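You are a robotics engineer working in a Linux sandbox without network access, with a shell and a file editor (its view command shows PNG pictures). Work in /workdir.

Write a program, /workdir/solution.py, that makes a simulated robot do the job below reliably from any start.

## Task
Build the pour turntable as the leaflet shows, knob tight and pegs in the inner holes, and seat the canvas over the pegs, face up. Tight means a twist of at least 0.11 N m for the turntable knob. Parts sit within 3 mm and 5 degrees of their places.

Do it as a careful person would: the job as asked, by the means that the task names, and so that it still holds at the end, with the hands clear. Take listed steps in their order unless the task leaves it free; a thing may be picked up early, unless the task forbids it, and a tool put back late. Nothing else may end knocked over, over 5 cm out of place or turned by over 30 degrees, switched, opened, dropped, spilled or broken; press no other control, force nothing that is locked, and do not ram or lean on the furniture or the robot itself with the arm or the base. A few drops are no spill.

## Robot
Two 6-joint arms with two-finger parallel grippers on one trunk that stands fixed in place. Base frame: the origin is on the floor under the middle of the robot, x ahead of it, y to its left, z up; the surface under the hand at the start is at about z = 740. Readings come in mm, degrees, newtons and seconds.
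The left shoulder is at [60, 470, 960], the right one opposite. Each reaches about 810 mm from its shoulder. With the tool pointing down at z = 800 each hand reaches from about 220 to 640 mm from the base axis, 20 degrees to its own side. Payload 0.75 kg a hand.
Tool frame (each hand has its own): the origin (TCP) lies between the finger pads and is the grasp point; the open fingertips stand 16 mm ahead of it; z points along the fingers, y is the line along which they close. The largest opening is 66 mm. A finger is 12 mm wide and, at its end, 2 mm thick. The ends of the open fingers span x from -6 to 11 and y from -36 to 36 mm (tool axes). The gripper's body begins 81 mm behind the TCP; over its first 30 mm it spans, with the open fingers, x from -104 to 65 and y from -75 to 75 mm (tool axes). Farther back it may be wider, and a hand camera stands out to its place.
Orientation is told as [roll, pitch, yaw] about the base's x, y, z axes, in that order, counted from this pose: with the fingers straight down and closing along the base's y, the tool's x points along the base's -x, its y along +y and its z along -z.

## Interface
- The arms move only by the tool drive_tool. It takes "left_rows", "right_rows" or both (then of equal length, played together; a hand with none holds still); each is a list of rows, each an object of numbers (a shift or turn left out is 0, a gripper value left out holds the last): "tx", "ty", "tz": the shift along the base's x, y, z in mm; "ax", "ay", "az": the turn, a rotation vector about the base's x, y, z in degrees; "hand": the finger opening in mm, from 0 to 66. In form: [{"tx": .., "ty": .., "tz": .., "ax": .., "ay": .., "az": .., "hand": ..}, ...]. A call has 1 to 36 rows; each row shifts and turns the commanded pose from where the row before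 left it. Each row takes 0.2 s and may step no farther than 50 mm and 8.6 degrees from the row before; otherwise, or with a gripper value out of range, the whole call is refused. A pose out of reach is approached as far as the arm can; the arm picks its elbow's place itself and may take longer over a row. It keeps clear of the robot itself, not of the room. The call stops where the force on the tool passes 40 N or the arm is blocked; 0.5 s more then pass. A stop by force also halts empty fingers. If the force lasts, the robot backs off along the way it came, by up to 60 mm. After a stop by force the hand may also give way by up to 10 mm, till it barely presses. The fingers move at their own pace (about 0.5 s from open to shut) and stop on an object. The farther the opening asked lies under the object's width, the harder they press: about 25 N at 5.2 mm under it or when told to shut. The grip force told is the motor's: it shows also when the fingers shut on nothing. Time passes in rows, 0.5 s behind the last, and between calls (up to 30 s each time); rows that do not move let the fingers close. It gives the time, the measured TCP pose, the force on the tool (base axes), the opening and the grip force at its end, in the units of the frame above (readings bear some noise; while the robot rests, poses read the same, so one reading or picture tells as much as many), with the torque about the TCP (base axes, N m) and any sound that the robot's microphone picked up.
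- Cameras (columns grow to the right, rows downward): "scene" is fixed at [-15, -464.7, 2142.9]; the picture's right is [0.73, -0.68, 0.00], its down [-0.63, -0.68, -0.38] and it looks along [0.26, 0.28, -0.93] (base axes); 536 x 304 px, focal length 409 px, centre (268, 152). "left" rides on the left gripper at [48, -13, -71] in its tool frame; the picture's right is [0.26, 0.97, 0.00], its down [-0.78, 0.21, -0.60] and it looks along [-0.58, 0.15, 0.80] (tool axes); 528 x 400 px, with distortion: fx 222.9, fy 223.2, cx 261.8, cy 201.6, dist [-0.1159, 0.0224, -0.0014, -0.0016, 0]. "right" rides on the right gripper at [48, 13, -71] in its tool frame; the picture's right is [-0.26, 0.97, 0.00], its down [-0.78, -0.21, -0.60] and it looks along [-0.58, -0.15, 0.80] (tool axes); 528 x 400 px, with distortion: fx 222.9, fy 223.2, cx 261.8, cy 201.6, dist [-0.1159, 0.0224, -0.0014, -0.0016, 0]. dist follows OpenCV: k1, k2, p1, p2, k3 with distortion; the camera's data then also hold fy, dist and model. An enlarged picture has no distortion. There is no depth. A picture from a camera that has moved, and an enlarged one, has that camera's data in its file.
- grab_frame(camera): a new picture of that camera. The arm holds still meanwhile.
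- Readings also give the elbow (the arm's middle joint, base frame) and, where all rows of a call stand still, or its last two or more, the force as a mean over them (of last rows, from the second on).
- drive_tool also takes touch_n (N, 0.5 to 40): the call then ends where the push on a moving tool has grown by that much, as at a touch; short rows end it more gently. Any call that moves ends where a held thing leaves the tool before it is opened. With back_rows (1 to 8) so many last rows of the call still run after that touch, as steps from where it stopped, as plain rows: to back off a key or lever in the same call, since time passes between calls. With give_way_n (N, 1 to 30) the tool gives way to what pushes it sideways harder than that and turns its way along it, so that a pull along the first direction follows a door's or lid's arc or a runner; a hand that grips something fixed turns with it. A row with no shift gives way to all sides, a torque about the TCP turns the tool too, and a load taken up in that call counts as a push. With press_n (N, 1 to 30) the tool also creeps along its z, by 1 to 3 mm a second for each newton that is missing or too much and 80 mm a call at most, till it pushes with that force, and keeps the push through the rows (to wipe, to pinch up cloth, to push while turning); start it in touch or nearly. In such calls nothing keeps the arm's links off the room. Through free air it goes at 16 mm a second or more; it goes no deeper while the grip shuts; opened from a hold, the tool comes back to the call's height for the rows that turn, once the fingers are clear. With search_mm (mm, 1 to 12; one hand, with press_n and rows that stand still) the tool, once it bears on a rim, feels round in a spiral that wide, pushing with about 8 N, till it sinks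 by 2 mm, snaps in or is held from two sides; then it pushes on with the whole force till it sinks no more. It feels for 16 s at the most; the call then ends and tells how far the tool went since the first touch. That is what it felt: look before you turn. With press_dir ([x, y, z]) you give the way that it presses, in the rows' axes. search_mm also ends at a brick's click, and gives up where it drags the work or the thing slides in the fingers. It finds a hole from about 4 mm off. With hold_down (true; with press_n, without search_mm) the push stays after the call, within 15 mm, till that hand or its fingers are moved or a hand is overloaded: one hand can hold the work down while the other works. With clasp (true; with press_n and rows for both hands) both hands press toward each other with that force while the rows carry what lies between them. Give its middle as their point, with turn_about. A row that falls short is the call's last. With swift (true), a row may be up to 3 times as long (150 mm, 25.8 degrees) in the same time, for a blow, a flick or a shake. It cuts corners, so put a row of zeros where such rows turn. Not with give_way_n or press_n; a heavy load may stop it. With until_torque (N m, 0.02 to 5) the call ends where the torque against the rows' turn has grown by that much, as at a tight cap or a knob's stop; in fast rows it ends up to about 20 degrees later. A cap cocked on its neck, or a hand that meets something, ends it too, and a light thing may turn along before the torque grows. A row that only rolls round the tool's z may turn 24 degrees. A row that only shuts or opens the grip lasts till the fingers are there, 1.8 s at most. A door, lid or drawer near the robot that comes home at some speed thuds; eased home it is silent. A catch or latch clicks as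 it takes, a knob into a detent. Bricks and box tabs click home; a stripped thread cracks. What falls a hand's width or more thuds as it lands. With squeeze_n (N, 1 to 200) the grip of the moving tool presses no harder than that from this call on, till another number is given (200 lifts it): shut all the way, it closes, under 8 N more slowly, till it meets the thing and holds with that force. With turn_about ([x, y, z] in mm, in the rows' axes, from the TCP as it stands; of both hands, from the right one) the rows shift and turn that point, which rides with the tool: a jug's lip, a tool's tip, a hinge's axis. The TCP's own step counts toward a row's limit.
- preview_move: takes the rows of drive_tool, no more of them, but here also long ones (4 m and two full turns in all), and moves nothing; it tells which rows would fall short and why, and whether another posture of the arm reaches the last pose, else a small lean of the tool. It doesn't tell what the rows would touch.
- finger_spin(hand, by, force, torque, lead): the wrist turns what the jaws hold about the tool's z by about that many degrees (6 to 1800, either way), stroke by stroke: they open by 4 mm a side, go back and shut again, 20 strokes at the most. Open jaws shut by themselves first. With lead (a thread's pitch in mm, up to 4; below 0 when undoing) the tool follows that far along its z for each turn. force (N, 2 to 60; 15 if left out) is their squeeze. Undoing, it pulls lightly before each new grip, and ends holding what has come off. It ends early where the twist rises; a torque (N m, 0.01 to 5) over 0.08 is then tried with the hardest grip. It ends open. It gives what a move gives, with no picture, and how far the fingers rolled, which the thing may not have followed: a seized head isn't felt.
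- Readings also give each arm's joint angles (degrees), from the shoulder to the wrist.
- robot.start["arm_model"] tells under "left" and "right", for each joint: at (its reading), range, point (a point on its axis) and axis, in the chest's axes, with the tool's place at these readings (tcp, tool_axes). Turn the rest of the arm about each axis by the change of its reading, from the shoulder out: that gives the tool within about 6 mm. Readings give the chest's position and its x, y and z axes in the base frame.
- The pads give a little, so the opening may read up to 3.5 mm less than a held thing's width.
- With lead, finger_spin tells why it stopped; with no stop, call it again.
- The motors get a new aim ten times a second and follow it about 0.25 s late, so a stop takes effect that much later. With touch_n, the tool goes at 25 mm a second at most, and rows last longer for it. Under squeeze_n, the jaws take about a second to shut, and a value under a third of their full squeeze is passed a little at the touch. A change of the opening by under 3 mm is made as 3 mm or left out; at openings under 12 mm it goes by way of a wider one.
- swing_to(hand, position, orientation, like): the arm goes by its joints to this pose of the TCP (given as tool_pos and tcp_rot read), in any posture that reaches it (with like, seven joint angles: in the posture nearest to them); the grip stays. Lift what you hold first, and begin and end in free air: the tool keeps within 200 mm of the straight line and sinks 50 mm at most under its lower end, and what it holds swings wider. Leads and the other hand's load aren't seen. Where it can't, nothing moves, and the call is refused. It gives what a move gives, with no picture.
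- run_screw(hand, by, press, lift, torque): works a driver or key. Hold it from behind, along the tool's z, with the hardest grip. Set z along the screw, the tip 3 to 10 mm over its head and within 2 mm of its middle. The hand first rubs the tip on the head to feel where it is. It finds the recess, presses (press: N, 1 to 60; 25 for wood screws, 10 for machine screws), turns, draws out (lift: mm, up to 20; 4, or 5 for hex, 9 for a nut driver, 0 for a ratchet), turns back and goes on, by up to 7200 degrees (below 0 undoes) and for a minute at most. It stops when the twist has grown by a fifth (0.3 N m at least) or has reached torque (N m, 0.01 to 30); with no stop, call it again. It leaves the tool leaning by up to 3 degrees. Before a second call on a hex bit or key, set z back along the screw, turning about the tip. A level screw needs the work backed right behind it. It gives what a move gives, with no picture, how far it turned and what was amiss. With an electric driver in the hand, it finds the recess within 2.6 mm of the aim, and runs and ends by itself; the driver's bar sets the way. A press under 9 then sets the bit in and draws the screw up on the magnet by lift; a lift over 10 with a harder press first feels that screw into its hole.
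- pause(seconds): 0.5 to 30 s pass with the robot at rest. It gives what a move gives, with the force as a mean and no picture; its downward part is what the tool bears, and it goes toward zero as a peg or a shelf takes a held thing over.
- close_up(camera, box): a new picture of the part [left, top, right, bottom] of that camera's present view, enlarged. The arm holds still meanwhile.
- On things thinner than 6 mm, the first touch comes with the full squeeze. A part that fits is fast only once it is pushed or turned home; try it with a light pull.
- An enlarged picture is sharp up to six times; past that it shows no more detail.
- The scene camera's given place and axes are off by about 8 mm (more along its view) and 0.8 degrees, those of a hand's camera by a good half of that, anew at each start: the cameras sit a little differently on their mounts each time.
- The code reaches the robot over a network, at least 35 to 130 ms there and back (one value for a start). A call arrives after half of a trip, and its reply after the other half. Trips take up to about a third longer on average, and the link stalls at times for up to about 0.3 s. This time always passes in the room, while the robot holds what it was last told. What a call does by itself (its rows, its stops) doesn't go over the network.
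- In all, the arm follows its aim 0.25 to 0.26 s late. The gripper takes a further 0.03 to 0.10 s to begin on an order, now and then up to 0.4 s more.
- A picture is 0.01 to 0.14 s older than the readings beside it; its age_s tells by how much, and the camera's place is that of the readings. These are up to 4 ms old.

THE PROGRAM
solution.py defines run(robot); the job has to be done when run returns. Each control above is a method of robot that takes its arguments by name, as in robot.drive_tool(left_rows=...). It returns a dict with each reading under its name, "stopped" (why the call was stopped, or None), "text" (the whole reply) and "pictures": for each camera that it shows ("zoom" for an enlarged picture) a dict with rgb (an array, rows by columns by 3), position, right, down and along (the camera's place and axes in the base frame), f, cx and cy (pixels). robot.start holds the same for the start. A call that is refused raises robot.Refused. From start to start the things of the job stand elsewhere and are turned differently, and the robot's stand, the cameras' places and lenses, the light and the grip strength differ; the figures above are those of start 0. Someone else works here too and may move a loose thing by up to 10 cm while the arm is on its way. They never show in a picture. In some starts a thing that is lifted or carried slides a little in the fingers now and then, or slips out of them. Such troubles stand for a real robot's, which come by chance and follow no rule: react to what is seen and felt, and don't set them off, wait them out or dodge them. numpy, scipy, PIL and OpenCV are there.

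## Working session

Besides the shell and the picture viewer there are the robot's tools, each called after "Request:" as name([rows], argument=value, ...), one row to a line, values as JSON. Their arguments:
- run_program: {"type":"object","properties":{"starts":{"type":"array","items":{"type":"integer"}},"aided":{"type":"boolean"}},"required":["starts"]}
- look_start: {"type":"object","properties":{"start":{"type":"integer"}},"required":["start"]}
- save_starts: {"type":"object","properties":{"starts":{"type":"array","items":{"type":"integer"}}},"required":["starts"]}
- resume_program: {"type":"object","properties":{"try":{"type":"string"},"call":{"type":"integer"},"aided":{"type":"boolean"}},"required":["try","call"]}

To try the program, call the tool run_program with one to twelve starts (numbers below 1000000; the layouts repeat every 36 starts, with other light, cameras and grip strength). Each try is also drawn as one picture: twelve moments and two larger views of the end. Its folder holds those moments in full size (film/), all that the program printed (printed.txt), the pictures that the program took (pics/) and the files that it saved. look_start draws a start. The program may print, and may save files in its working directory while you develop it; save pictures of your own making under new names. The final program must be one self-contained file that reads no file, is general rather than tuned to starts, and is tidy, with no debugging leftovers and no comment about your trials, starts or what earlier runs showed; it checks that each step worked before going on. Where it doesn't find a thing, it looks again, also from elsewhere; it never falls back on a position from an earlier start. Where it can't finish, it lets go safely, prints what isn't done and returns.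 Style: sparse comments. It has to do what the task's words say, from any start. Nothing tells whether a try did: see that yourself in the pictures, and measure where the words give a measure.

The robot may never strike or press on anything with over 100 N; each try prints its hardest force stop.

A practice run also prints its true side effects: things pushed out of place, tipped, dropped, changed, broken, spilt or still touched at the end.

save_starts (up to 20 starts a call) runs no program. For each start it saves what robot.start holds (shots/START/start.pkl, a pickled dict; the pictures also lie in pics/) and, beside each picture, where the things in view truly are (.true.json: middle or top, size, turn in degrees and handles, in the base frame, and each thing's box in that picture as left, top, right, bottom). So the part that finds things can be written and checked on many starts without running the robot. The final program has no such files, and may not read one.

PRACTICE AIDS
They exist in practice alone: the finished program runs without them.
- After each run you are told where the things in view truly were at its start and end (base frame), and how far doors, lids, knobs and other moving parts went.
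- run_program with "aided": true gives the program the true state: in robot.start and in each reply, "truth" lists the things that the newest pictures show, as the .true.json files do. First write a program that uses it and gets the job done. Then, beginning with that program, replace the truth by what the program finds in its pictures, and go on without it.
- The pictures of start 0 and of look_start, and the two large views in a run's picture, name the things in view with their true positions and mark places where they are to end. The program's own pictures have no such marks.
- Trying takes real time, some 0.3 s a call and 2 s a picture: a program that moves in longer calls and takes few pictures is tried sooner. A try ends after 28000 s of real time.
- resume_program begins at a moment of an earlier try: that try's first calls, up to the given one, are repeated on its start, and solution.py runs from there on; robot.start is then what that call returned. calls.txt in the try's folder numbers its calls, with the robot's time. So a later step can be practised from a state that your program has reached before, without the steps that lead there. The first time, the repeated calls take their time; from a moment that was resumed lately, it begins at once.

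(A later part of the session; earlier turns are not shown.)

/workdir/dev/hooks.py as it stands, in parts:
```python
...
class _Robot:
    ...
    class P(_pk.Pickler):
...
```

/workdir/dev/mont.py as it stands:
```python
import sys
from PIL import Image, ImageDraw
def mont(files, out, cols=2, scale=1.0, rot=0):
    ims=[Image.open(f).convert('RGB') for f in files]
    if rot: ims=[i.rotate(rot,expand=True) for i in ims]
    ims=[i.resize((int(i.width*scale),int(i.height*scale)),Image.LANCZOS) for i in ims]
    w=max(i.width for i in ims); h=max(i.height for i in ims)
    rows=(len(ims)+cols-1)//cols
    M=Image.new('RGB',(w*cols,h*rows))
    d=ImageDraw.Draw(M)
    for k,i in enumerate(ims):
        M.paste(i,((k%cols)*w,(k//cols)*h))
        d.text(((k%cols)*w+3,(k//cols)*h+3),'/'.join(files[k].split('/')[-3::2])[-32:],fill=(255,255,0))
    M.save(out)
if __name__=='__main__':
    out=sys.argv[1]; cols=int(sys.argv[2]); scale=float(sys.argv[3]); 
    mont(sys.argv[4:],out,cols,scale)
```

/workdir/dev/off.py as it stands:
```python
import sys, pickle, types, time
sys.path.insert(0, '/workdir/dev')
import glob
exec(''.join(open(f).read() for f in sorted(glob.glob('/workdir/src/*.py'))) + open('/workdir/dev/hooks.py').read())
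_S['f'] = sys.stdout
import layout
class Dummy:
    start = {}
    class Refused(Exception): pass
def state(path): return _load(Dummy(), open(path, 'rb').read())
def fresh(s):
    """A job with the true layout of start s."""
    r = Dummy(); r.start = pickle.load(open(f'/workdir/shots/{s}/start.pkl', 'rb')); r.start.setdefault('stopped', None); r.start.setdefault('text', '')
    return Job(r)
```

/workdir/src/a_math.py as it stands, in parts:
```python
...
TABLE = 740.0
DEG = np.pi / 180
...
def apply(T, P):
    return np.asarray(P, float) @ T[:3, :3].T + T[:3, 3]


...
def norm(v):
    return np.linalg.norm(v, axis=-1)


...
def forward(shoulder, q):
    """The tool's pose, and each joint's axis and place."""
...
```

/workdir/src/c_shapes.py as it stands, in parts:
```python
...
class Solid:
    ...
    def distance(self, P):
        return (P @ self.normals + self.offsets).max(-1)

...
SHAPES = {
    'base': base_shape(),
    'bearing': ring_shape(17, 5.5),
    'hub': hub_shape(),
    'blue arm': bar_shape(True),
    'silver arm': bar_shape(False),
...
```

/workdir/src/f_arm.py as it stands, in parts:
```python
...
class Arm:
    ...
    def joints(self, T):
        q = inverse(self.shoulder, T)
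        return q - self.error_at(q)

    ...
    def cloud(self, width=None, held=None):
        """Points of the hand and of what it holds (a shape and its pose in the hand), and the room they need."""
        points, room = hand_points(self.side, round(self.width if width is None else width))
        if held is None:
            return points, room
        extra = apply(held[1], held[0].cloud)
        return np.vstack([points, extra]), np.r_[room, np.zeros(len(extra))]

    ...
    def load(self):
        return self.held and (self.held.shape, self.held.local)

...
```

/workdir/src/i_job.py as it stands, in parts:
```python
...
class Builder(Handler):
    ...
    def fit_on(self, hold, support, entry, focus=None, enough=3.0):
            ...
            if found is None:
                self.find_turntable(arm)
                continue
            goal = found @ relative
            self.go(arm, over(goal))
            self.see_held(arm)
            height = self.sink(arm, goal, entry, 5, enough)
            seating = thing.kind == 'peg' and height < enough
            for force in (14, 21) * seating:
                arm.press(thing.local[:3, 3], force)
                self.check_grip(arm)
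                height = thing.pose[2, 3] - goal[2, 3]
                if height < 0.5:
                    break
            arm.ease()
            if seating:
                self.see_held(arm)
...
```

Request:
run_program(starts=[58,40,50,38,21,15,3,7,12,19], aided=true)

```text
start 58: the program ran to its end; ended at 759 s after 544 calls; force stops 0; side effects: none; picture: runs/033_start58/film.png
truly, at the start (base frame, mm): turntable base middle [390.0, -27.0, 790.0], turned 7.0 degrees; thrust bearing middle [703.0, -388.0, 746.0], turned 10.0 degrees; turntable hub middle [501.0, -278.0, 756.0], turned -82.0 degrees; blue turntable arm middle [260.0, -434.0, 746.0], turned -95.0 degrees; silver turntable arm middle [343.0, -344.0, 746.0], turned -91.0 degrees; brass collar middle [444.0, -451.0, 746.0], turned -11.0 degrees; canvas peg middle [279.0, 351.0, 762.0], turned -92.0 degrees; canvas peg middle [331.0, 277.0, 762.0], turned 147.0 degrees; canvas peg middle [359.0, 198.0, 751.0], turned -94.0 degrees; canvas peg middle [248.0, -125.0, 762.0], turned -37.0 degrees; class canvas middle [465.0, 210.0, 793.0], turned -90.0 degrees; turntable knob middle [457.0, -560.0, 747.0], turned -11.0 degrees
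truly, at the end (base frame, mm): turntable base middle [377.0, -52.0, 790.0], turned 7.0 degrees; turntable hub middle [377.0, -52.0, 797.0], turned -58.0 degrees; blue turntable arm middle [377.0, -51.0, 813.0], turned 32.0 degrees; silver turntable arm middle [377.0, -51.0, 813.0], turned -59.0 degrees; canvas peg middle [362.0, 378.0, 762.0], turned -122.0 degrees; canvas peg middle [331.0, 277.0, 762.0], turned 147.0 degrees; canvas peg middle [359.0, 198.0, 751.0], turned -94.0 degrees; canvas peg middle [248.0, -125.0, 762.0], turned -37.0 degrees; class canvas middle [465.0, 210.0, 793.0], turned -90.0 degrees; turntable knob middle [377.0, -52.0, 839.0], turned -163.0 degrees
Stopped: can't multiply sequence by non-int of type 'numpy.bool'. Not done: setting the pegs, seating the canvas.

start 40: the program ran to its end; ended at 443 s after 363 calls; force stops 0; side effects: none; picture: runs/033_start40/film.png
truly, at the start (base frame, mm): turntable base middle [434.0, 68.0, 790.0], turned -120.0 degrees; thrust bearing middle [635.0, -97.0, 746.0], turned 55.0 degrees; turntable hub middle [435.0, -163.0, 756.0], turned 85.0 degrees; blue turntable arm middle [234.0, -262.0, 746.0], turned -99.0 degrees; silver turntable arm middle [305.0, -250.0, 746.0], turned -90.0 degrees; brass collar middle [494.0, -263.0, 746.0], turned -91.0 degrees; canvas peg middle [275.0, 506.0, 762.0], turned -16.0 degrees; canvas peg middle [273.0, 312.0, 762.0], turned -138.0 degrees; canvas peg middle [264.0, 265.0, 762.0], turned -118.0 degrees; canvas peg middle [294.0, 83.0, 762.0], turned -139.0 degrees; class canvas middle [415.0, 360.0, 793.0], turned -90.0 degrees; turntable knob middle [256.0, -23.0, 747.0], turned -94.0 degrees; turntable leaflet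 middle [691.0, 164.0, 873.0], turned -89.0 degrees
truly, at the end (base frame, mm): turntable base middle [368.0, -32.0, 790.0], turned -137.0 degrees; turntable hub middle [368.0, -31.0, 797.0], turned 88.0 degrees; blue turntable arm middle [234.0, -262.0, 746.0], turned -99.0 degrees; silver turntable arm middle [305.0, -250.0, 746.0], turned -90.0 degrees; brass collar middle [494.0, -263.0, 746.0], turned -91.0 degrees; canvas peg middle [275.0, 506.0, 762.0], turned -16.0 degrees; canvas peg middle [273.0, 312.0, 762.0], turned -138.0 degrees; canvas peg middle [264.0, 265.0, 762.0], turned -118.0 degrees; canvas peg middle [294.0, 83.0, 762.0], turned -139.0 degrees; class canvas middle [415.0, 360.0, 793.0], turned -90.0 degrees; turntable knob middle [256.0, -23.0, 747.0], turned -94.0 degrees
Trying again: the hub is no longer where it was.
Trying again: the hand did not get down to the blue arm.
Trying again: the hand did not get down to the blue arm.
Trying again: the hand did not get down to the blue arm.
Trying again: the hand did not get down to the blue arm.
Trying again: the hand did not get down to the blue arm.
Stopped: the hand did not get down to the blue arm. Not done: fitting the blue arm, fitting the silver arm, fitting the collar, tightening the knob, setting the pegs, seating the canvas.

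start 50: the program ran to its end; ended at 1267 s after 830 calls; force stops 0; side effects: none; picture: runs/033_start50/film.png
truly, at the start (base frame, mm): turntable base middle [341.0, 47.0, 790.0], turned 172.0 degrees; thrust bearing middle [536.0, -293.0, 746.0], turned 38.0 degrees; turntable hub middle [476.0, -165.0, 756.0], turned 76.0 degrees; blue turntable arm middle [267.0, -353.0, 746.0], turned 76.0 degrees; silver turntable arm middle [590.0, -151.0, 746.0], turned 92.0 degrees; brass collar middle [214.0, -85.0, 746.0], turned -6.0 degrees; canvas peg middle [284.0, 495.0, 762.0], turned 91.0 degrees; canvas peg middle [280.0, 404.0, 762.0], turned 178.0 degrees; canvas peg middle [285.0, 329.0, 762.0], turned 25.0 degrees; canvas peg middle [265.0, 171.0, 762.0], turned 71.0 degrees; class canvas middle [415.0, 360.0, 793.0], turned -90.0 degrees; turntable knob middle [546.0, 51.0, 747.0], turned -82.0 degrees; turntable leaflet middle [746.0, 74.0, 873.0], turned -93.0 degrees
truly, at the end (base frame, mm): turntable base middle [350.0, -5.0, 790.0], turned 167.0 degrees; thrust bearing middle [350.0, -5.0, 775.0], turned 57.0 degrees; turntable hub middle [350.0, -5.0, 797.0], turned 160.0 degrees; blue turntable arm middle [349.0, -5.0, 813.0], turned 160.0 degrees; silver turntable arm middle [349.0, -5.0, 813.0], turned 71.0 degrees; canvas peg middle [284.0, 495.0, 762.0], turned 91.0 degrees; canvas peg middle [280.0, 404.0, 762.0], turned 178.0 degrees; canvas peg middle [285.0, 329.0, 762.0], turned 25.0 degrees; canvas peg middle [265.0, 171.0, 762.0], turned 71.0 degrees; class canvas middle [415.0, 360.0, 793.0], turned -90.0 degrees; turntable knob middle [350.0, -5.0, 839.0], turned 58.0 degrees
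Trying again: the hand did not get down to the peg.
Trying again: the peg is no longer where it was.
Trying again: the hand did not get down to the peg.
Trying again: the hand did not get down to the peg.
Trying again: the hand did not get down to the peg.
Trying again: the hand did not get down to the peg.
Trying again: the hand did not get down to the peg.
Trying again: the hand did not get down to the peg.
Trying again: the hand did not get down to the peg.
Trying again: the hand did not get down to the peg.
Trying again: the hand did not get down to the peg.
Stopped: the hand did not get down to the peg. Not done: setting the pegs, seating the canvas.

start 38: the program ran to its end; ended at 756 s after 558 calls; force stops 0; side effects: none; picture: runs/033_start38/film.png
truly, at the start (base frame, mm): turntable base middle [507.0, -143.0, 790.0], turned -102.0 degrees; thrust bearing middle [449.0, -314.0, 746.0], turned -84.0 degrees; turntable hub middle [528.0, -426.0, 756.0], turned -2.0 degrees; blue turntable arm middle [301.0, -388.0, 746.0], turned -91.0 degrees; silver turntable arm middle [400.0, -441.0, 746.0], turned -91.0 degrees; brass collar middle [701.0, -498.0, 746.0], turned 51.0 degrees; canvas peg middle [378.0, 335.0, 762.0], turned 100.0 degrees; canvas peg middle [375.0, 215.0, 751.0], turned -91.0 degrees; canvas peg middle [382.0, 42.0, 762.0], turned -18.0 degrees; canvas peg middle [379.0, -243.0, 762.0], turned 36.0 degrees; class canvas middle [515.0, 160.0, 793.0], turned -90.0 degrees; turntable knob middle [704.0, -268.0, 747.0], turned -171.0 degrees
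truly, at the end (base frame, mm): turntable base middle [431.0, -123.0, 790.0], turned -108.0 degrees; thrust bearing middle [431.0, -123.0, 775.0], turned -80.0 degrees; turntable hub middle [431.0, -123.0, 797.0], turned 40.0 degrees; blue turntable arm middle [431.0, -122.0, 813.0], turned -140.0 degrees; silver turntable arm middle [431.0, -123.0, 813.0], turned -50.0 degrees; canvas peg middle [533.0, 315.0, 762.0], turned 12.0 degrees; canvas peg middle [375.0, 215.0, 751.0], turned -91.0 degrees; canvas peg middle [382.0, 42.0, 762.0], turned -18.0 degrees; canvas peg middle [379.0, -243.0, 762.0], turned 36.0 degrees; class canvas middle [515.0, 160.0, 793.0], turned -90.0 degrees; turntable knob middle [431.0, -123.0, 839.0], turned -109.0 degrees
Stopped: can't multiply sequence by non-int of type 'numpy.bool'. Not done: setting the pegs, seating the canvas.

start 21: the program ran to its end; ended at 776 s after 546 calls; force stops 0; side effects: none; picture: runs/033_start21/film.png
truly, at the start (base frame, mm): turntable base middle [557.0, -82.0, 790.0], turned 91.0 degrees; thrust bearing middle [494.0, -532.0, 746.0], turned 70.0 degrees; turntable hub middle [545.0, -308.0, 756.0], turned -76.0 degrees; blue turntable arm middle [311.0, -428.0, 746.0], turned -89.0 degrees; silver turntable arm middle [350.0, -439.0, 746.0], turned -89.0 degrees; brass collar middle [258.0, -463.0, 746.0], turned -159.0 degrees; canvas peg middle [321.0, 336.0, 762.0], turned -178.0 degrees; canvas peg middle [346.0, 176.0, 751.0], turned 91.0 degrees; canvas peg middle [285.0, 135.0, 767.0], turned -90.0 degrees; canvas peg middle [352.0, -149.0, 762.0], turned 73.0 degrees; class canvas middle [465.0, 160.0, 793.0], turned -90.0 degrees; turntable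 knob middle [557.0, -538.0, 747.0], turned -116.0 degrees
truly, at the end (base frame, mm): turntable base middle [407.0, -51.0, 790.0], turned 88.0 degrees; turntable hub middle [407.0, -51.0, 797.0], turned -22.0 degrees; blue turntable arm middle [407.0, -52.0, 813.0], turned -21.0 degrees; silver turntable arm middle [407.0, -52.0, 813.0], turned -112.0 degrees; canvas peg middle [320.0, -18.0, 830.0], turned 76.0 degrees; canvas peg middle [346.0, 176.0, 751.0], turned 91.0 degrees; canvas peg middle [285.0, 135.0, 767.0], turned -90.0 degrees; canvas peg middle [352.0, -149.0, 762.0], turned 73.0 degrees; class canvas middle [465.0, 160.0, 793.0], turned -90.0 degrees; turntable knob middle [407.0, -51.0, 839.0], turned 118.0 degrees
Stopped: can't multiply sequence by non-int of type 'numpy.bool'. Not done: setting the pegs, seating the canvas.

start 15: the program ran to its end; ended at 835 s after 628 calls; force stops 0; side effects: none; picture: runs/033_start15/film.png
truly, at the start (base frame, mm): turntable base middle [539.0, -18.0, 790.0], turned -150.0 degrees; thrust bearing middle [494.0, -536.0, 746.0], turned 65.0 degrees; turntable hub middle [632.0, -232.0, 756.0], turned -92.0 degrees; blue turntable arm middle [422.0, -407.0, 746.0], turned 98.0 degrees; silver turntable arm middle [669.0, -462.0, 746.0], turned -128.0 degrees; brass collar middle [521.0, -387.0, 746.0], turned -140.0 degrees; canvas peg middle [497.0, 380.0, 762.0], turned -38.0 degrees; canvas peg middle [434.0, 242.0, 762.0], turned 9.0 degrees; canvas peg middle [444.0, 179.0, 751.0], turned -92.0 degrees; canvas peg middle [396.0, -99.0, 762.0], turned 72.0 degrees; class canvas middle [565.0, 210.0, 793.0], turned -90.0 degrees; turntable knob middle [501.0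, -467.0, 747.0], turned -162.0 degrees
truly, at the end (base frame, mm): turntable base middle [438.0, -83.0, 790.0], turned -155.0 degrees; turntable hub middle [438.0, -83.0, 797.0], turned -79.0 degrees; blue turntable arm middle [438.0, -83.0, 813.0], turned 11.0 degrees; silver turntable arm middle [438.0, -83.0, 813.0], turned -78.0 degrees; canvas peg middle [479.0, 374.0, 762.0], turned -69.0 degrees; canvas peg middle [434.0, 242.0, 762.0], turned 9.0 degrees; canvas peg middle [444.0, 179.0, 751.0], turned -92.0 degrees; canvas peg middle [472.0, -262.0, 762.0], turned 42.0 degrees; class canvas middle [565.0, 210.0, 793.0], turned -90.0 degrees; turntable knob middle [438.0, -83.0, 839.0], turned 6.0 degrees
Stopped: can't multiply sequence by non-int of type 'numpy.bool'. Not done: setting the pegs, seating the canvas.

start 3: the program ran to its end; ended at 751 s after 575 calls; force stops 0; side effects: none; picture: runs/033_start3/film.png
truly, at the start (base frame, mm): turntable base middle [601.0, -158.0, 790.0], turned -85.0 degrees; thrust bearing middle [634.0, -488.0, 746.0], turned 110.0 degrees; turntable hub middle [517.0, -334.0, 756.0], turned -85.0 degrees; blue turntable arm middle [292.0, -453.0, 746.0], turned -96.0 degrees; silver turntable arm middle [413.0, -213.0, 746.0], turned 82.0 degrees; brass collar middle [658.0, -408.0, 746.0], turned 0.0 degrees; canvas peg middle [323.0, 324.0, 762.0], turned -157.0 degrees; canvas peg middle [335.0, 185.0, 767.0], turned -90.0 degrees; canvas peg middle [364.0, 121.0, 762.0], turned -14.0 degrees; canvas peg middle [314.0, -287.0, 762.0], turned -150.0 degrees; class canvas middle [515.0, 160.0, 793.0], turned -90.0 degrees; turntable knob middle [553.0, -528.0, 747.0],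 turned 112.0 degrees
truly, at the end (base frame, mm): turntable base middle [415.0, -123.0, 790.0], turned -147.0 degrees; turntable hub middle [416.0, -123.0, 797.0], turned -63.0 degrees; blue turntable arm middle [415.0, -123.0, 813.0], turned -153.0 degrees; silver turntable arm middle [416.0, -123.0, 813.0], turned 117.0 degrees; brass collar middle [415.0, -123.0, 825.0], turned 32.0 degrees; canvas peg middle [503.0, 328.0, 762.0], turned -106.0 degrees; canvas peg middle [335.0, 185.0, 767.0], turned -90.0 degrees; canvas peg middle [364.0, 121.0, 762.0], turned -14.0 degrees; canvas peg middle [314.0, -287.0, 762.0], turned -150.0 degrees; class canvas middle [515.0, 160.0, 793.0], turned -90.0 degrees; turntable knob middle [415.0, -123.0, 839.0], turned 149.0 degrees
Stopped: can't multiply sequence by non-int of type 'numpy.bool'. Not done: setting the pegs, seating the canvas.

start 7: the program ran to its end; ended at 763 s after 557 calls; force stops 0; side effects: none; picture: runs/033_start7/film.png
truly, at the start (base frame, mm): turntable base middle [480.0, 78.0, 790.0], turned 1.0 degrees; thrust bearing middle [279.0, -372.0, 746.0], turned 65.0 degrees; turntable hub middle [547.0, -134.0, 756.0], turned 47.0 degrees; blue turntable arm middle [296.0, -134.0, 746.0], turned 92.0 degrees; silver turntable arm middle [355.0, -300.0, 746.0], turned -90.0 degrees; brass collar middle [426.0, -326.0, 746.0], turned -51.0 degrees; canvas peg middle [252.0, 391.0, 762.0], turned -63.0 degrees; canvas peg middle [285.0, 335.0, 767.0], turned -90.0 degrees; canvas peg middle [285.0, 285.0, 767.0], turned -90.0 degrees; canvas peg middle [277.0, 73.0, 762.0], turned -54.0 degrees; class canvas middle [465.0, 310.0, 793.0], turned -90.0 degrees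; turntable knob middle [353.0, -51.0, 747.0], turned -6.0 degrees
truly, at the end (base frame, mm): turntable base middle [395.0, -36.0, 790.0], turned 26.0 degrees; turntable hub middle [395.0, -36.0, 797.0], turned 14.0 degrees; blue turntable arm middle [395.0, -35.0, 813.0], turned 14.0 degrees; silver turntable arm middle [395.0, -36.0, 813.0], turned -76.0 degrees; canvas peg middle [315.0, 134.0, 762.0], turned -123.0 degrees; canvas peg middle [285.0, 335.0, 767.0], turned -90.0 degrees; canvas peg middle [285.0, 285.0, 767.0], turned -90.0 degrees; canvas peg middle [277.0, 73.0, 762.0], turned -54.0 degrees; class canvas middle [465.0, 310.0, 793.0], turned -90.0 degrees; turntable knob middle [395.0, -36.0, 840.0], turned -59.0 degrees
Stopped: can't multiply sequence by non-int of type 'numpy.bool'. Not done: setting the pegs, seating the canvas.

start 12: the program ran to its end; ended at 791 s after 533 calls; force stops 0; side effects: none; picture: runs/033_start12/film.png
truly, at the start (base frame, mm): turntable base middle [560.0, -238.0, 790.0], turned -96.0 degrees; thrust bearing middle [719.0, -352.0, 746.0], turned 72.0 degrees; turntable hub middle [608.0, -29.0, 756.0], turned 97.0 degrees; blue turntable arm middle [409.0, -416.0, 746.0], turned -88.0 degrees; silver turntable arm middle [601.0, -595.0, 746.0], turned -1.0 degrees; brass collar middle [461.0, -407.0, 746.0], turned 15.0 degrees; canvas peg middle [371.0, 425.0, 762.0], turned 70.0 degrees; canvas peg middle [418.0, 195.0, 762.0], turned 147.0 degrees; canvas peg middle [392.0, 28.0, 762.0], turned 3.0 degrees; canvas peg middle [420.0, -27.0, 762.0], turned -93.0 degrees; class canvas middle [565.0, 210.0, 793.0], turned -90.0 degrees; turntable knob middle [481.0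, -507.0, 747.0], turned 73.0 degrees
truly, at the end (base frame, mm): turntable base middle [431.0, -133.0, 790.0], turned -137.0 degrees; turntable hub middle [431.0, -133.0, 797.0], turned -151.0 degrees; blue turntable arm middle [430.0, -133.0, 813.0], turned -151.0 degrees; silver turntable arm middle [431.0, -133.0, 813.0], turned 119.0 degrees; brass collar middle [431.0, -133.0, 825.0], turned 28.0 degrees; canvas peg middle [493.0, 370.0, 762.0], turned -51.0 degrees; canvas peg middle [418.0, 195.0, 762.0], turned 147.0 degrees; canvas peg middle [392.0, 28.0, 762.0], turned 3.0 degrees; canvas peg middle [420.0, -27.0, 762.0], turned -93.0 degrees; class canvas middle [565.0, 210.0, 793.0], turned -90.0 degrees; turntable knob middle [431.0, -133.0, 839.0], turned -85.0 degrees
Stopped: can't multiply sequence by non-int of type 'numpy.bool'. Not done: setting the pegs, seating the canvas.

start 19: the program ran to its end; ended at 771 s after 550 calls; force stops 0; side effects: none; picture: runs/033_start19/film.png
truly, at the start (base frame, mm): turntable base middle [407.0, -21.0, 790.0], turned -155.0 degrees; thrust bearing middle [472.0, -355.0, 746.0], turned -55.0 degrees; turntable hub middle [647.0, -248.0, 756.0], turned 9.0 degrees; blue turntable arm middle [321.0, -373.0, 746.0], turned 94.0 degrees; silver turntable arm middle [395.0, -351.0, 746.0], turned -88.0 degrees; brass collar middle [592.0, -82.0, 746.0], turned -95.0 degrees; canvas peg middle [267.0, 455.0, 762.0], turned -34.0 degrees; canvas peg middle [251.0, 351.0, 762.0], turned 141.0 degrees; canvas peg middle [285.0, 135.0, 762.0], turned -13.0 degrees; canvas peg middle [329.0, 149.0, 762.0], turned -166.0 degrees; class canvas middle [465.0, 310.0, 793.0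], turned -90.0 degrees; turntable knob middle [305.0, -174.0, 747.0], turned -168.0 degrees
truly, at the end (base frame, mm): turntable base middle [412.0, 25.0, 790.0], turned -146.0 degrees; turntable hub middle [412.0, 25.0, 797.0], turned -7.0 degrees; blue turntable arm middle [412.0, 25.0, 813.0], turned 84.0 degrees; silver turntable arm middle [412.0, 25.0, 813.0], turned 172.0 degrees; canvas peg middle [421.0, 117.0, 830.0], turned -116.0 degrees; canvas peg middle [251.0, 351.0, 762.0], turned 141.0 degrees; canvas peg middle [285.0, 135.0, 762.0], turned -13.0 degrees; canvas peg middle [329.0, 149.0, 762.0], turned -166.0 degrees; class canvas middle [465.0, 310.0, 793.0], turned -90.0 degrees; turntable knob middle [412.0, 25.0, 839.0], turned -56.0 degrees
Stopped: can't multiply sequence by non-int of type 'numpy.bool'. Not done: setting the pegs, seating the canvas.
```

```bash
cd /workdir && sed -i 's/for force in (14, 21) \* seating:/for force in (14, 21) if seating else ():/' src/i_job.py && grep -B7 -m2 "did not get down" runs/033_start40/log.txt | cut -c1-220 | tail -9;  grep -B6 -m3 "did not get down" runs/033_start50/log.txt | cut -c1-220 | tail -14; dev/S 033 130 | grep -v "rub\|did not get down\|move_aside" | head -50
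```

```text
 247  TROUBLE the hand did not get down to the blue arm
 247  inspect blue arm
 250   see r blue arm share 0.90 n 267 d 211 off 0.6 err [4.8 1.6 0. ] yaw 1.2 tilt 0.1/0
 250   learn blue arm [ 239.  -260.5  740.1] err [5.  1.5 0.1] yaw 1.2 tilt 0.0/0
 250  plan blue arm right cost 7.0 lean 25 open 38 q [ 58.  32. 112. -10.  61. -13.] -> [369. -27. 807.] q [ 66.  36.  86. -29.  54. -93.]
 252  see r blue arm share 0.91 n 201 d 153 off 0.2 err [5.1 1.5 0.2] yaw 1.1 tilt 0.1/0
 252  learn blue arm [ 239.2 -260.5  740. ] err [5.2 1.5 0. ] yaw 1.1 tilt 0.0/0
 269  creep -> 6.4 n 15 entry: lat 0.9 1.0 1.0 ang 0.5 F0 4.6 after: maxlat 1.0 maxFxy 4.8 maxF 0.0 end F 5.3 6.1 4.9
 270  TROUBLE the hand did not get down to the blue arm
 592    learn peg [264.4 173.5 740.1] err [-0.6  2.5  0.1] tilt 0.1/0
 592   plan peg left cost 0.6 lean 0 open 41 q [-57.  25. 117.   3.  38.   2.] -> [263.  29. 809.] q [-66.  35.  81.   3.  63. -47.]
 594   see l peg share 0.87 n 109 d 214 off 0.7 err [-0.6  2.9  0.6] tilt 0.2/0
 594   learn peg [264.5 173.8 740. ] err [-0.5  2.8  0. ] tilt 0.1/0
 611   creep -> 28.8 n 15 entry: lat 0.3 0.3 0.7 ang 0.9 F0 2.8 after: maxlat 0.7 maxFxy 0.8 maxF 0.0 end F 2.8 1.5 2.6
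 612   TROUBLE the hand did not get down to the peg
--
 625    see l peg share 0.93 n 109 d 219 off 8.8 err [-4.6 -0.4  1.5] tilt 0.3/0
 625    learn peg [279.6 494.6 740.1] err [-4.5 -0.4  0.1] tilt 0.1/0
 625   plan peg left cost 0.9 lean 12 open 41 q [ 16.  12. 144. -16.  32. -43.] -> [263.  29. 809.] q [-63.  42.  69.  -4.  78. -37.]
 627   see l peg share 0.92 n 93 d 217 off 1.6 err [-4.5 -1.7  1. ] tilt 0.2/0
 627   learn peg [279.4 493.3 740.1] err [-4.6 -1.7  0.1] tilt 0.0/0
 644   creep -> 28.3 n 15 entry: lat 0.5 0.9 0.4 ang 1.8 F0 3.5 after: maxlat 0.4 maxFxy 2.1 maxF 0.0 end F 3.9 3.7 4.5
 645   TROUBLE the hand did not get down to the peg
== 033_start12  533 END t=791 real=862 in calls 763
  14   see r base share 0.34 n 158 d 252 off 46.2 FAILED
 517 CRASH TypeError("can't multiply sequence by non-int of type 'numpy.bool'") [('_attempt2', 2327), ('attempt', 2138), ('set_peg
== 033_start15  628 END t=835 real=912 in calls 833
  91  STOPPED stopped in row 15 (right hand): the held thing left the tool; the commanded pose is now the measured one
 613 CRASH TypeError("can't multiply sequence by non-int of type 'numpy.bool'") [('_attempt2', 2327), ('attempt', 2138), ('set_peg
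== 033_start19  550 END t=771 real=886 in calls 785
 287  see r silver arm share 0.72 n 74 d 127 off 0.9 FAILED
 544 CRASH TypeError("can't multiply sequence by non-int of type 'numpy.bool'") [('_attempt2', 2327), ('attempt', 2138), ('set_peg
== 033_start21  546 END t=776 real=929 in calls 819
 387   see l knob share 0.59 n 79 d 159 off 15.0 FAILED
 389   see l knob share 0.61 n 80 d 157 off 15.3 FAILED
 517   see l peg share 0.74 n 44 d 103 off 1.2 FAILED
 539 CRASH TypeError("can't multiply sequence by non-int of type 'numpy.bool'") [('_attempt2', 2327), ('attempt', 2138), ('set_peg
 541 see l peg share 0.71 n 42 d 104 off 1.3 FAILED
== 033_start3  575 END t=751 real=833 in calls 748
  97  STOPPED stopped in row 19 (right hand): the held thing left the tool; the commanded pose is now the measured one
 126   see r collar no fit FAILED
 560 CRASH TypeError("can't multiply sequence by non-int of type 'numpy.bool'") [('_attempt2', 2327), ('attempt', 2138), ('set_peg
== 033_start38  558 END t=756 real=874 in calls 774
 106   see r knob no fit FAILED
 424  see r knob share 0.71 n 98 d 99 off 2.4 FAILED
 429  see r knob share 0.72 n 97 d 101 off 2.8 FAILED
 541 CRASH TypeError("can't multiply sequence by non-int of type 'numpy.bool'") [('_attempt2', 2327), ('attempt', 2138), ('set_peg
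== 033_start40  363 END t=443 real=400 in calls 319
  51   see r hub share 0.37 n 219 d 158 off 1.5 FAILED
  51   TROUBLE the hub is no longer where it was
== 033_start50  830 END t=1267 real=1271 in calls 1080
  57  STOPPED stopped in row 12 (left hand): the held thing left the tool; the commanded pose is now the measured one
  63   see r base share 0.26 n 179 d 242 off 25.9 FAILED
  65   see r base share 0.34 n 171 d 249 off 28.9 FAILED
 226  see r hub share 0.41 n 186 d 106 off 1.7 FAILED
 388  turn_table 29.999999999999996
 590    see l peg share 0.49 n 118 d 179 off 7.4 FAILED
 590    TROUBLE the peg is no longer where it was
 615    see r peg share 0.48 n 115 d 177 off 32.6 FAILED
 617    see r peg share 0.54 n 123 d 172 off 13.3 FAILED
== 033_start58  544 END t=759 real=906 in calls 826
 528 CRASH TypeError("can't multiply sequence by non-int of type 'numpy.bool'") [('_attempt2', 2327), ('attempt', 2138), ('set_peg
== 033_start7  557 END t=763 real=878 in calls 782
  92  STOPPED stopped in row 20 (left hand): the held thing left the tool; the commanded pose is now the measured one
  99   see r base share 0.43 n 172 d 245 off 28.4 FAILED
 101   see r base share 0.41 n 193 d 234 off 26.3 FAILED
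 541 CRASH TypeError("can't multiply sequence by non-int of type 'numpy.bool'") [('_attempt2', 2327), ('attempt', 2138), ('set_peg
```

```bash
cd /workdir && python3 - <<'E'
import pickle,numpy as np
np.set_printoptions(precision=0,suppress=True)
exec(open('/workdir/src/a_math.py').read())
for run,side in (('033_start40',-1),('033_start50',1)):
  last=None
  print(run)
  for j in pickle.load(open(f'/workdir/runs/{run}/joints.pkl','rb')):
    if j[1]!=side: continue
    sh=np.array([60,470*j[1],960.]); d=forward(sh,j[3])[0][:3,3]-forward(sh,j[2])[0][:3,3]
    if last is None or norm(d-last)>9: print(j[0],d,j[2]/DEG,forward(sh,j[3])[0][:3,3],j[5]); last=d
E
grep -n "swing\|TEXT\|REFUSED" runs/033_start40/log.txt runs/033_start50/log.txt | cut -c1-200
```

```text
033_start40
2 [3. 2. 6.] [ 88. -23. 120.   0.  82.   0.] [  71. -229. 1030.] [1. 5. 3.]
11 [-0. -2. -7.] [56. 46. 56. -1. 96. -3.] [333. -66. 867.] [-6. -7. -1.]
15 [ -2.  -4. -25.] [54. 35. 69.  2. 60. -6.] [392. -12. 880.] [ 6.  8. -1.]
19 [-2. -3. -7.] [62. 40. 62. -8. 67. 38.] [348.  17. 889.] [-4. -9. -1.]
88 [ -6.  -5. -30.] [ 53.  45.  66.   1.  68. -34.] [372. -40. 791.] [10. 13. -8.]
92 [  0.  -0. -22.] [ 54.  37.  66.  -9.  91. -31.] [ 365. -108.  882.] [ 6.  8. -1.]
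94 [ -4.  -1. -11.] [33. 62. 36. -0. 69.  6.] [ 590. -127.  800.] [-11.  -7.   1.]
96 [ -7.  -7. -33.] [  38.   50.   67.  -35.   29. -127.] [ 604. -119.  784.] [ 8.  6. -3.]
99 [-5. -1. -9.] [  37.   57.   62.  -33.   30. -129.] [ 614. -115.  765.] [-8. -6.  3.]
110 [-10.  -6. -42.] [  36.   58.   55.  -30.   31. -133.] [ 632. -111.  763.] [ 1.  0. -5.]
113 [ -2.  -6. -30.] [40. 44. 54. 23. 73. 15.] [456. -49. 879.] [ 2.  2. -3.]
114 [ 1. -1. -4.] [41. 48. 58. 42. 81. 80.] [383. -18. 882.] [1. 1. 1.]
116 [ -4.  -2. -24.] [39. 41. 67. 42. 80. 75.] [379. -45. 883.] [ 9.  7. -2.]
118 [-1. -3. -6.] [39. 43. 67. 41. 79. 76.] [380. -48. 877.] [-2. -1.  1.]
162 [ -7.  -2. -28.] [33. 44. 65. 40. 81. 71.] [415. -84. 859.] [-1.  0. -4.]
165 [ -2.  -2. -17.] [37. 27. 93. 19. 68. 62.] [ 361. -163.  847.] [ 7.  4. -2.]
170 [-1.  0. -1.] [ 37.  31. 100.   1.  51.  -6.] [ 397. -211.  792.] [0. 2. 2.]
181 [ -7.  -4. -20.] [ 37.  30. 100.   1.  49.  -6.] [ 399. -211.  778.] [ 2.  2. -5.]
184 [-0. -1. -6.] [65. 45. 52.  1. 85. 17.] [288.  25. 891.] [1. 2. 2.]
186 [ -3.  -2. -28.] [53. 40. 57.  1. 83.  6.] [374. -37. 891.] [ 8. 11. -1.]
188 [-2. -2. -9.] [54. 42. 57.  1. 82.  6.] [374. -39. 884.] [2. 4. 0.]
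226 [ -3.  -4. -30.] [54. 40. 57.  1. 82.  6.] [373. -38. 888.] [ 0. -0. -4.]
228 [-2. -2. -5.] [ 50.   1. 137. -21.  52. -52.] [ 257. -325.  843.] [ 3.  4. -2.]
243 [3. 2. 3.] [ 58.  32. 113. -10.  62. -13.] [ 246. -230.  765.] [5. 3. 6.]
247 [ 1. -4. -4.] [ 59.  26. 109.  -9.  70. -14.] [ 247. -215.  806.] [-1. -1. -4.]
249 [1. 4. 3.] [ 49.   1. 137. -13.  58. -29.] [ 230. -329.  851.] [ 2.  4. -2.]
266 [ 6.  6. 11.] [ 58.  32. 113. -10.  61. -13.] [ 246. -229.  767.] [5. 2. 5.]
270 [ 1. -1.  1.] [ 60.  26. 109.  -9.  70. -15.] [ 245. -211.  811.] [-0. -2. -4.]
272 [ 4.  7. 10.] [ 49.   1. 137. -13.  58. -29.] [ 233. -326.  859.] [ 3.  5. -1.]
293 [ 2. -1.  2.] [ 60.  26. 109.  -9.  70. -15.] [ 247. -212.  813.] [ 0. -1. -3.]
295 [ 1.  8. 12.] [ 49.   1. 137. -13.  58. -29.] [ 230. -324.  860.] [ 3.  4. -2.]
315 [ 7.  9. 19.] [ 58.  33. 114. -10.  59. -13.] [ 246. -230.  768.] [5. 3. 3.]
316 [2. 2. 3.] [ 60.  26. 109.  -9.  70. -14.] [ 246. -209.  813.] [ 0. -2. -3.]
318 [ 3.  6. 11.] [ 49.   1. 137. -13.  58. -29.] [ 232. -326.  860.] [ 3.  4. -2.]
339 [ 0. -1.  2.] [ 60.  26. 109.  -9.  70. -15.] [ 246. -212.  813.] [ 1. -1. -4.]
341 [ 2.  8. 12.] [ 49.   1. 137. -13.  58. -29.] [ 231. -324.  861.] [ 3.  4. -2.]
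362 [ 1. -1.  2.] [ 60.  26. 109.  -9.  70. -15.] [ 246. -212.  812.] [ 0. -1. -4.]
363 [ 5. 10. 13.] [ 88. -23. 120.   0.  82.   0.] [  73. -221. 1036.] [0. 4. 2.]
033_start50
1 [ 1. -0.  0.] [-88. -23. 120.  -0.  82.  -0.] [  69.  231. 1024.] [ 1. -6.  3.]
44 [-4.  3. -7.] [-56.  27.  85.  -1.  59.  20.] [334.  58. 885.] [-5.  5. -0.]
59 [ -1.  -1. -19.] [-60.  36.  65.   0.  67.  15.] [344. -16. 896.] [-0. -1. -3.]
60 [ 3. -7. 10.] [-88. -23. 120.   0.  82.  -0.] [  71.  224. 1034.] [ 1. -5.  1.]
61 [ 1. -0. -3.] [-88. -23. 120.   0.  82.  -0.] [  69.  230. 1020.] [ 0. -0.  3.]
88 [  5.  13. -12.] [-60.  51.  61.  -0.  58.  15.] [354. -27. 786.] [-6. 19.  3.]
90 [ -3.   4. -30.] [-60.  38.  61.   0.  68.  15.] [344. -23. 889.] [ 2. -4. -2.]
91 [ 1. -3. -5.] [-88. -23. 120.  -0.  82.  -0.] [  69.  228. 1019.] [ 1. -5.  1.]
97 [ -7.   3. -10.] [-37.  46.  76. -25.  28.  43.] [519.  67. 790.] [-6.  4.  3.]
112 [ -8.   7. -38.] [-37.  50.  67. -27.  31.  47.] [538.  48. 770.] [ 1. -0. -4.]
115 [ 0.  3. -7.] [-71.  58.  54. -16.  36.  30.] [ 243. -175.  783.] [ 0. -3.  1.]
121 [2. 5. 2.] [-72.  59.  54. -16.  34.  31.] [ 243. -175.  780.] [-0.  2.  3.]
126 [ 3.  8. 13.] [-72.  61.  54. -17.  32.  32.] [ 243. -174.  779.] [-0.  2.  1.]
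130 [ 2. 11. 22.] [-72.  62.  53. -17.  30.  33.] [ 242. -174.  778.] [-0.  0.  2.]
136 [-1. 15.  5.] [-71.  52.  65. -20.  27.  36.] [ 242. -154.  818.] [  3. -11.  -3.]
137 [ 3.  7. 37.] [-88. -23. 120.  -0.  82.  -0.] [  71.  238. 1060.] [ 0. -5.  2.]
612 [ 0. 16. 25.] [-58.  14. 116.   4.  45.   2.] [267. 168. 870.] [ 0.  1. -5.]
613 [ 4.  7. 36.] [-88. -23. 120.   0.  82.  -0.] [  72.  237. 1059.] [ 1. -3. -1.]
runs/033_start40/log.txt:2:   3  swing left
runs/033_start40/log.txt:3:   4  swing right
runs/033_start50/log.txt:2:   3  swing left
runs/033_start50/log.txt:3:   4  swing right
runs/033_start50/log.txt:42:  57  TEXT ['stopped in row 12 (left hand): the held thing left the tool; the commanded pose is now the measured one']
runs/033_start50/log.txt:44:  61   swing left
runs/033_start50/log.txt:192: 561  swing right
```

```bash
cd /workdir && cat > dev/t1.py <<'E'
exec(open('/workdir/dev/off.py').read())
job=fresh(0); S=SHAPES['platform'].solids[0]
def cl(arm,q,w):
    T=forward(arm.shoulder,q)[0]; P,r=arm.cloud(w); d=S.distance(apply(T,P)-(0,0,TABLE))-r; k=d.argmin(); return round(d[k],1),P[k].round(),apply(T,P[k]).round()
for run,ns,w in (('033_start40',(243,266,315),38),('033_start50',(121,126,130),34)):
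  for j in pickle.load(open(f'/workdir/runs/{run}/joints.pkl','rb')):
    if j[0] in ns: print(run,j[0],cl(job.arms[j[1]<0],j[3],w))
low=[]
for f in glob.glob('runs/03*/joints.pkl'):
    J=pickle.load(open(f,'rb')) or []
    d=[(cl(job.arms[j[1]<0],j[3],44),j[0]) for j in J]
    if d: m=min(d,key=lambda x:x[0][0]); low.append((m[0][0],f[5:-11],m[1],m[0][1],m[0][2]))
for l in sorted(low,key=lambda l:l[0])[:10]: print(*l)
E
python3 dev/t1.py
```

```text
033_start40 243 (np.float64(9.1), array([ 32.,  75., -78.]), array([ 174., -208.,  849.]))
033_start40 266 (np.float64(8.8), array([ 32.,  75., -78.]), array([ 174., -207.,  851.]))
033_start40 315 (np.float64(9.1), array([ 32.,  75., -78.]), array([ 174., -208.,  852.]))
033_start50 121 (np.float64(1.8), array([  0., -75., -78.]), array([ 167., -131.,  843.]))
033_start50 126 (np.float64(0.9), array([-16., -75., -78.]), array([ 166., -144.,  851.]))
033_start50 130 (np.float64(0.5), array([-16., -75., -78.]), array([ 166., -144.,  850.]))
-7.6 032_start14 389 [-0. 24. 16.] [119. -42. 837.]
0.4 033_start50 132 [-16. -75. -78.] [ 165. -144.  850.]
8.7 033_start40 262 [ 32.  75. -78.] [ 174. -204.  857.]
10.6 032_start22 644 [ 65.  27. -77.] [ 176. -124.  857.]
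12.2 032_start4 270 [ 32.  75. -78.] [ 177. -172.  853.]
19.1 033_start58 216 [-32. -75. -78.] [ 184. -394.  843.]
26.6 033_start7 518 [ 65. -27. -62.] [188. 366. 877.]
27.5 033_start21 334 [ 40.  27. -62.] [ 192. -434.  878.]
33.6 032_start2 896 [ 20.  39. -30.] [ 195. -245.  873.]
40.3 032_start0 68 [ 65.  -1. -62.] [ 205. -488.  887.]
```

```bash
cd /workdir && python3 dev/mont.py view/a.jpg 3 0.5 runs/033_start40/ov/0051*.jpg runs/033_start50/ov/0226*.jpg runs/033_start21/ov/0387*.jpg runs/033_start50/ov/0590*.jpg runs/033_start50/ov/0617*.jpg runs/033_start21/ov/0517*.jpg; grep -A2 "^  51 \|^  49 " runs/033_start40/log.txt | cut -c1-160 | head -8; grep -A3 "^ 226 " runs/033_start50/log.txt | cut -c1-160;  grep -A6 "^ 387 " runs/033_start21/log.txt | cut -c1-160
```

```text
  49    see r hub share 0.78 n 215 d 194 off 38.9 err [6.4 9.1 0.5] yaw 1.5 tilt 0.2/0
  49    learn hub [ 408.4 -188.9  740. ] err [6.4 9.1 0.5] yaw 1.5 tilt 0.1/0
  49   plan hub right cost 0.5 lean 0 open 66 q [37. 36. 95.  1. 51. -4.] -> [ 428. -350.  740.] q [ 17.  28. 111.   1.  43.   0.]
  51   see r hub share 0.37 n 219 d 158 off 1.5 FAILED
  51   TROUBLE the hub is no longer where it was
  51  base_spot [433.   74.1] -> [368. -34.] []
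  51  plan base left cost 0.1 lean 9 open 28 q [-47.  44.  74.  -1.  51.   1.] -> [368. -34. 740.] q [-60.  55.  53.   2.  62. -12.]
  54  see l base share 0.93 n 217 d 218 off 0.4 err [-1.3  6.5  0.1] tilt 0.2/0
 226  see r hub share 0.41 n 186 d 106 off 1.7 FAILED
 227  see r hub share 0.84 n 190 d 115 off 10.7 err [-0.6  0.2 -1.3] yaw -1.1 tilt 1.0/1 moved [ -0.4   0.6  -1.9   0.2   0.4 -10.7]
 229  see r base share 0.94 n 97 d 255 off 1.7 err [0.9 1.2 0.7] tilt 0.4/0
 231  see r hub share 0.89 n 190 d 115 off 0.1 err [ 1.6 -0.1 -0.1] yaw -0.7 tilt 1.0/1 moved [-0.  -0.   0.5 -0.   0.   0. ]
 387   see l knob share 0.59 n 79 d 159 off 15.0 FAILED
 389   see l knob share 0.61 n 80 d 157 off 15.3 FAILED
 394   read_map base[469, -106] knob[561, -527] canv[466, 171] rack[286, 170] leaf[712, -221] peg[356, -141] peg[285, 146] peg[323, 351] peg[346, 183]
 397   see r knob share 0.79 n 137 d 164 off 2.9 err [ 4.9 10.4  2.7] tilt 0.8/0
 397   learn knob [ 562.4 -528.9  740.1] err [5.4 9.2 0.1] tilt 0.1/0
 397  plan knob right cost 0.1 lean 0 open 52 q [-5. 46. 78. -6. 57.  7.] -> [ 469. -106.  841.] q [43. 46. 57. -6. 78. -6.]
 399  see r knob share 0.79 n 139 d 138 off 3.2 err [4.3 9.1 3.2] tilt 0.6/0
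```

View /workdir/view/a.jpg

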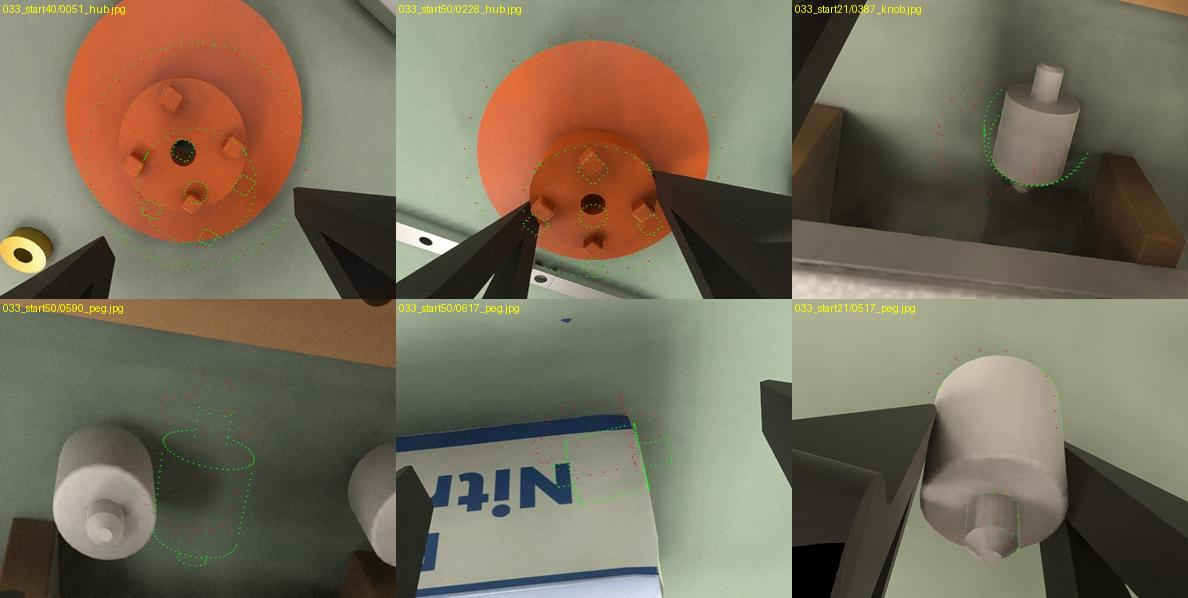

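```bash
cd /workdir && sed -n '/^ 58[0-9] attempt set_pegs/,/^ 625 /p' runs/033_start50/log.txt | cut -c1-200 | head -30; grep -n "attempt set_pegs" runs/033_start50/log.txt; sed -n 1,4p runs/033_start21/log.txt | cut -c1-300 | tail -1
```

```text
194: 562 attempt set_pegs t=843 real=975
   8  read_map base[557, -74] bear[498, -528] hub[547, -301] blue[314, -427] silv[352, -437] coll? knob[561, -531] canv[462, 169] rack[280, 168] leaf[710, -223] peg[352, -145] peg[281, 144] peg[315, 347] peg[343, 181]
```

```bash
cd /workdir && sed -n '194,204p' runs/033_start50/log.txt | cut -c1-200;  sed -n '/^ 612 /,/^ 625 /p' runs/033_start50/log.txt | cut -c1-200; grep read_map runs/033_start21/log.txt | cut -c1-260; grep read_map runs/033_start50/log.txt | cut -c1-260; python3 dev/mont.py view/a.jpg 3 0.5 runs/033_start50/ov/058[0-9]_peg.jpg runs/033_start50/ov/056[0-9]_peg.jpg | tail -1
```

```text
 562 attempt set_pegs t=843 real=975
 562  set_peg 
 562   inspect peg
 566    see l peg share 0.89 n 107 d 227 off 23.7 err [-3.   0.8  2.2] tilt 0.2/0
 566    learn peg [276.8 404.5 740.1] err [-3.2  0.5  0.1] tilt 0.1/0
 567    see l peg share 0.79 n 24 d 231 off 11.2 err [ -7.6  23.8 -10.9] tilt 90.1/0
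 567    learn peg [255.4 355.2 751.5] err [ -7.7  24.  -10.5] tilt 90.0/0
 567   plan peg left cost 2.3 lean 0 open 41 q [-19.   9. 148.   3.  23. 160.] -> [263.  29. 809.] q [-66.  35.  81.   3.  64. -47.]
 569   see l peg share 0.91 n 110 d 216 off 1.2 err [-2.2  1.   0.8] tilt 0.3/0
 569   learn peg [277.5 404.9 740.1] err [-2.5  0.9  0.1] tilt 0.1/0
 586   creep -> 25.5 n 15 entry: lat 0.4 0.3 0.6 ang 1.3 F0 3.1 after: maxlat 0.6 maxFxy 1.3 maxF 0.0 end F 1.7 2.3 2.9
 612   TROUBLE the hand did not get down to the peg
 612  set_peg 
 612   inspect peg
 615    see r peg share 0.48 n 115 d 177 off 32.6 FAILED
 617    see r peg share 0.54 n 123 d 172 off 13.3 FAILED
 622    read_map base[350, -3] canv[412, 362] rack[238, 362] leaf[646, 80] peg[268, 173] peg[288, 331] peg[284, 406] peg[288, 497]
 625    see l peg share 0.93 n 109 d 219 off 8.8 err [-4.6 -0.4  1.5] tilt 0.3/0
   8  read_map base[557, -74] bear[498, -528] hub[547, -301] blue[314, -427] silv[352, -437] coll? knob[561, -531] canv[462, 169] rack[280, 168] leaf[710, -223] peg[352, -145] peg[281, 144] peg[315, 347] peg[343, 181]
  42  read_map base[557, -71] bear[502, -532] hub[551, -305] blue[318, -429] silv[356, -439] coll? knob[565, -535] canv[468, 166] rack[284, 166] leaf[715, -226] peg[356, -147] peg[285, 142] peg[321, 345] peg[348, 179]
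 331   read_map base[472, -106] coll? knob[563, -529] canv[468, 166] rack[286, 170] leaf[713, -221] peg[356, -141] peg[287, 147] peg[323, 351] peg[346, 183]
 333   read_map base[472, -106] coll[262, -452] knob[357, 169] canv[463, 179] rack[280, 166] leaf[713, -221] peg[355, -139] peg[283, 159] peg[318, 365] peg[338, 181]
 394   read_map base[469, -106] knob[561, -527] canv[466, 171] rack[286, 170] leaf[712, -221] peg[356, -141] peg[285, 146] peg[323, 351] peg[346, 183]
   8  read_map base[325, 40] bear[518, -298] hub[459, -171] blue[250, -359] silv[573, -158] coll? knob[527, 44] canv[400, 350] rack[222, 354] leaf[628, 72] peg[252, 165] peg[272, 323] peg[268, 398] peg[272, 489]
  43  read_map base[343, 49] bear[538, -290] hub[477, -163] blue[268, -351] silv[591, -148] coll? knob[545, 54] canv[413, 361] rack[236, 362] leaf[647, 83] peg[268, 173] peg[286, 331] peg[282, 408] peg[286, 499]
  70   read_map base[347, 24] bear[538, -290] hub[477, -163] blue[268, -351] silv[591, -148] coll? knob[545, 54] canv[413, 361] rack[236, 362] leaf[647, 83] peg[268, 173] peg[288, 333] peg[282, 408] peg[286, 499]
 384   read_map base[351, 0] coll? knob[248, -177] canv[412, 361] rack[238, 360] leaf[645, 79] peg[268, 173] peg[288, 331] peg[284, 406] peg[288, 497]
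 386   read_map base[351, 0] coll[214, -83] knob[248, -176] canv[412, 361] rack[238, 360] leaf[645, 79] peg[264, 184] peg[286, 348] peg[280, 428] peg[690, -416]
 622    read_map base[350, -3] canv[412, 362] rack[238, 362] leaf[646, 80] peg[268, 173] peg[288, 331] peg[284, 406] peg[288, 497]Traceback (most recent call last):
  File "/workdir/dev/mont.py", line 17, in <module>
    mont(sys.argv[4:],out,cols,scale)
    ~~~~^^^^^^^^^^^^^^^^^^^^^^^^^^^^^
  File "/workdir/dev/mont.py", line 4, in mont
    ims=[Image.open(f).convert('RGB') for f in files]
         ~~~~~~~~~~^^^
    fp = builtins.open(filename, "rb")
FileNotFoundError: [Errno 2] No such file or directory: 'runs/033_start50/ov/058[0-9]_peg.jpg'
```

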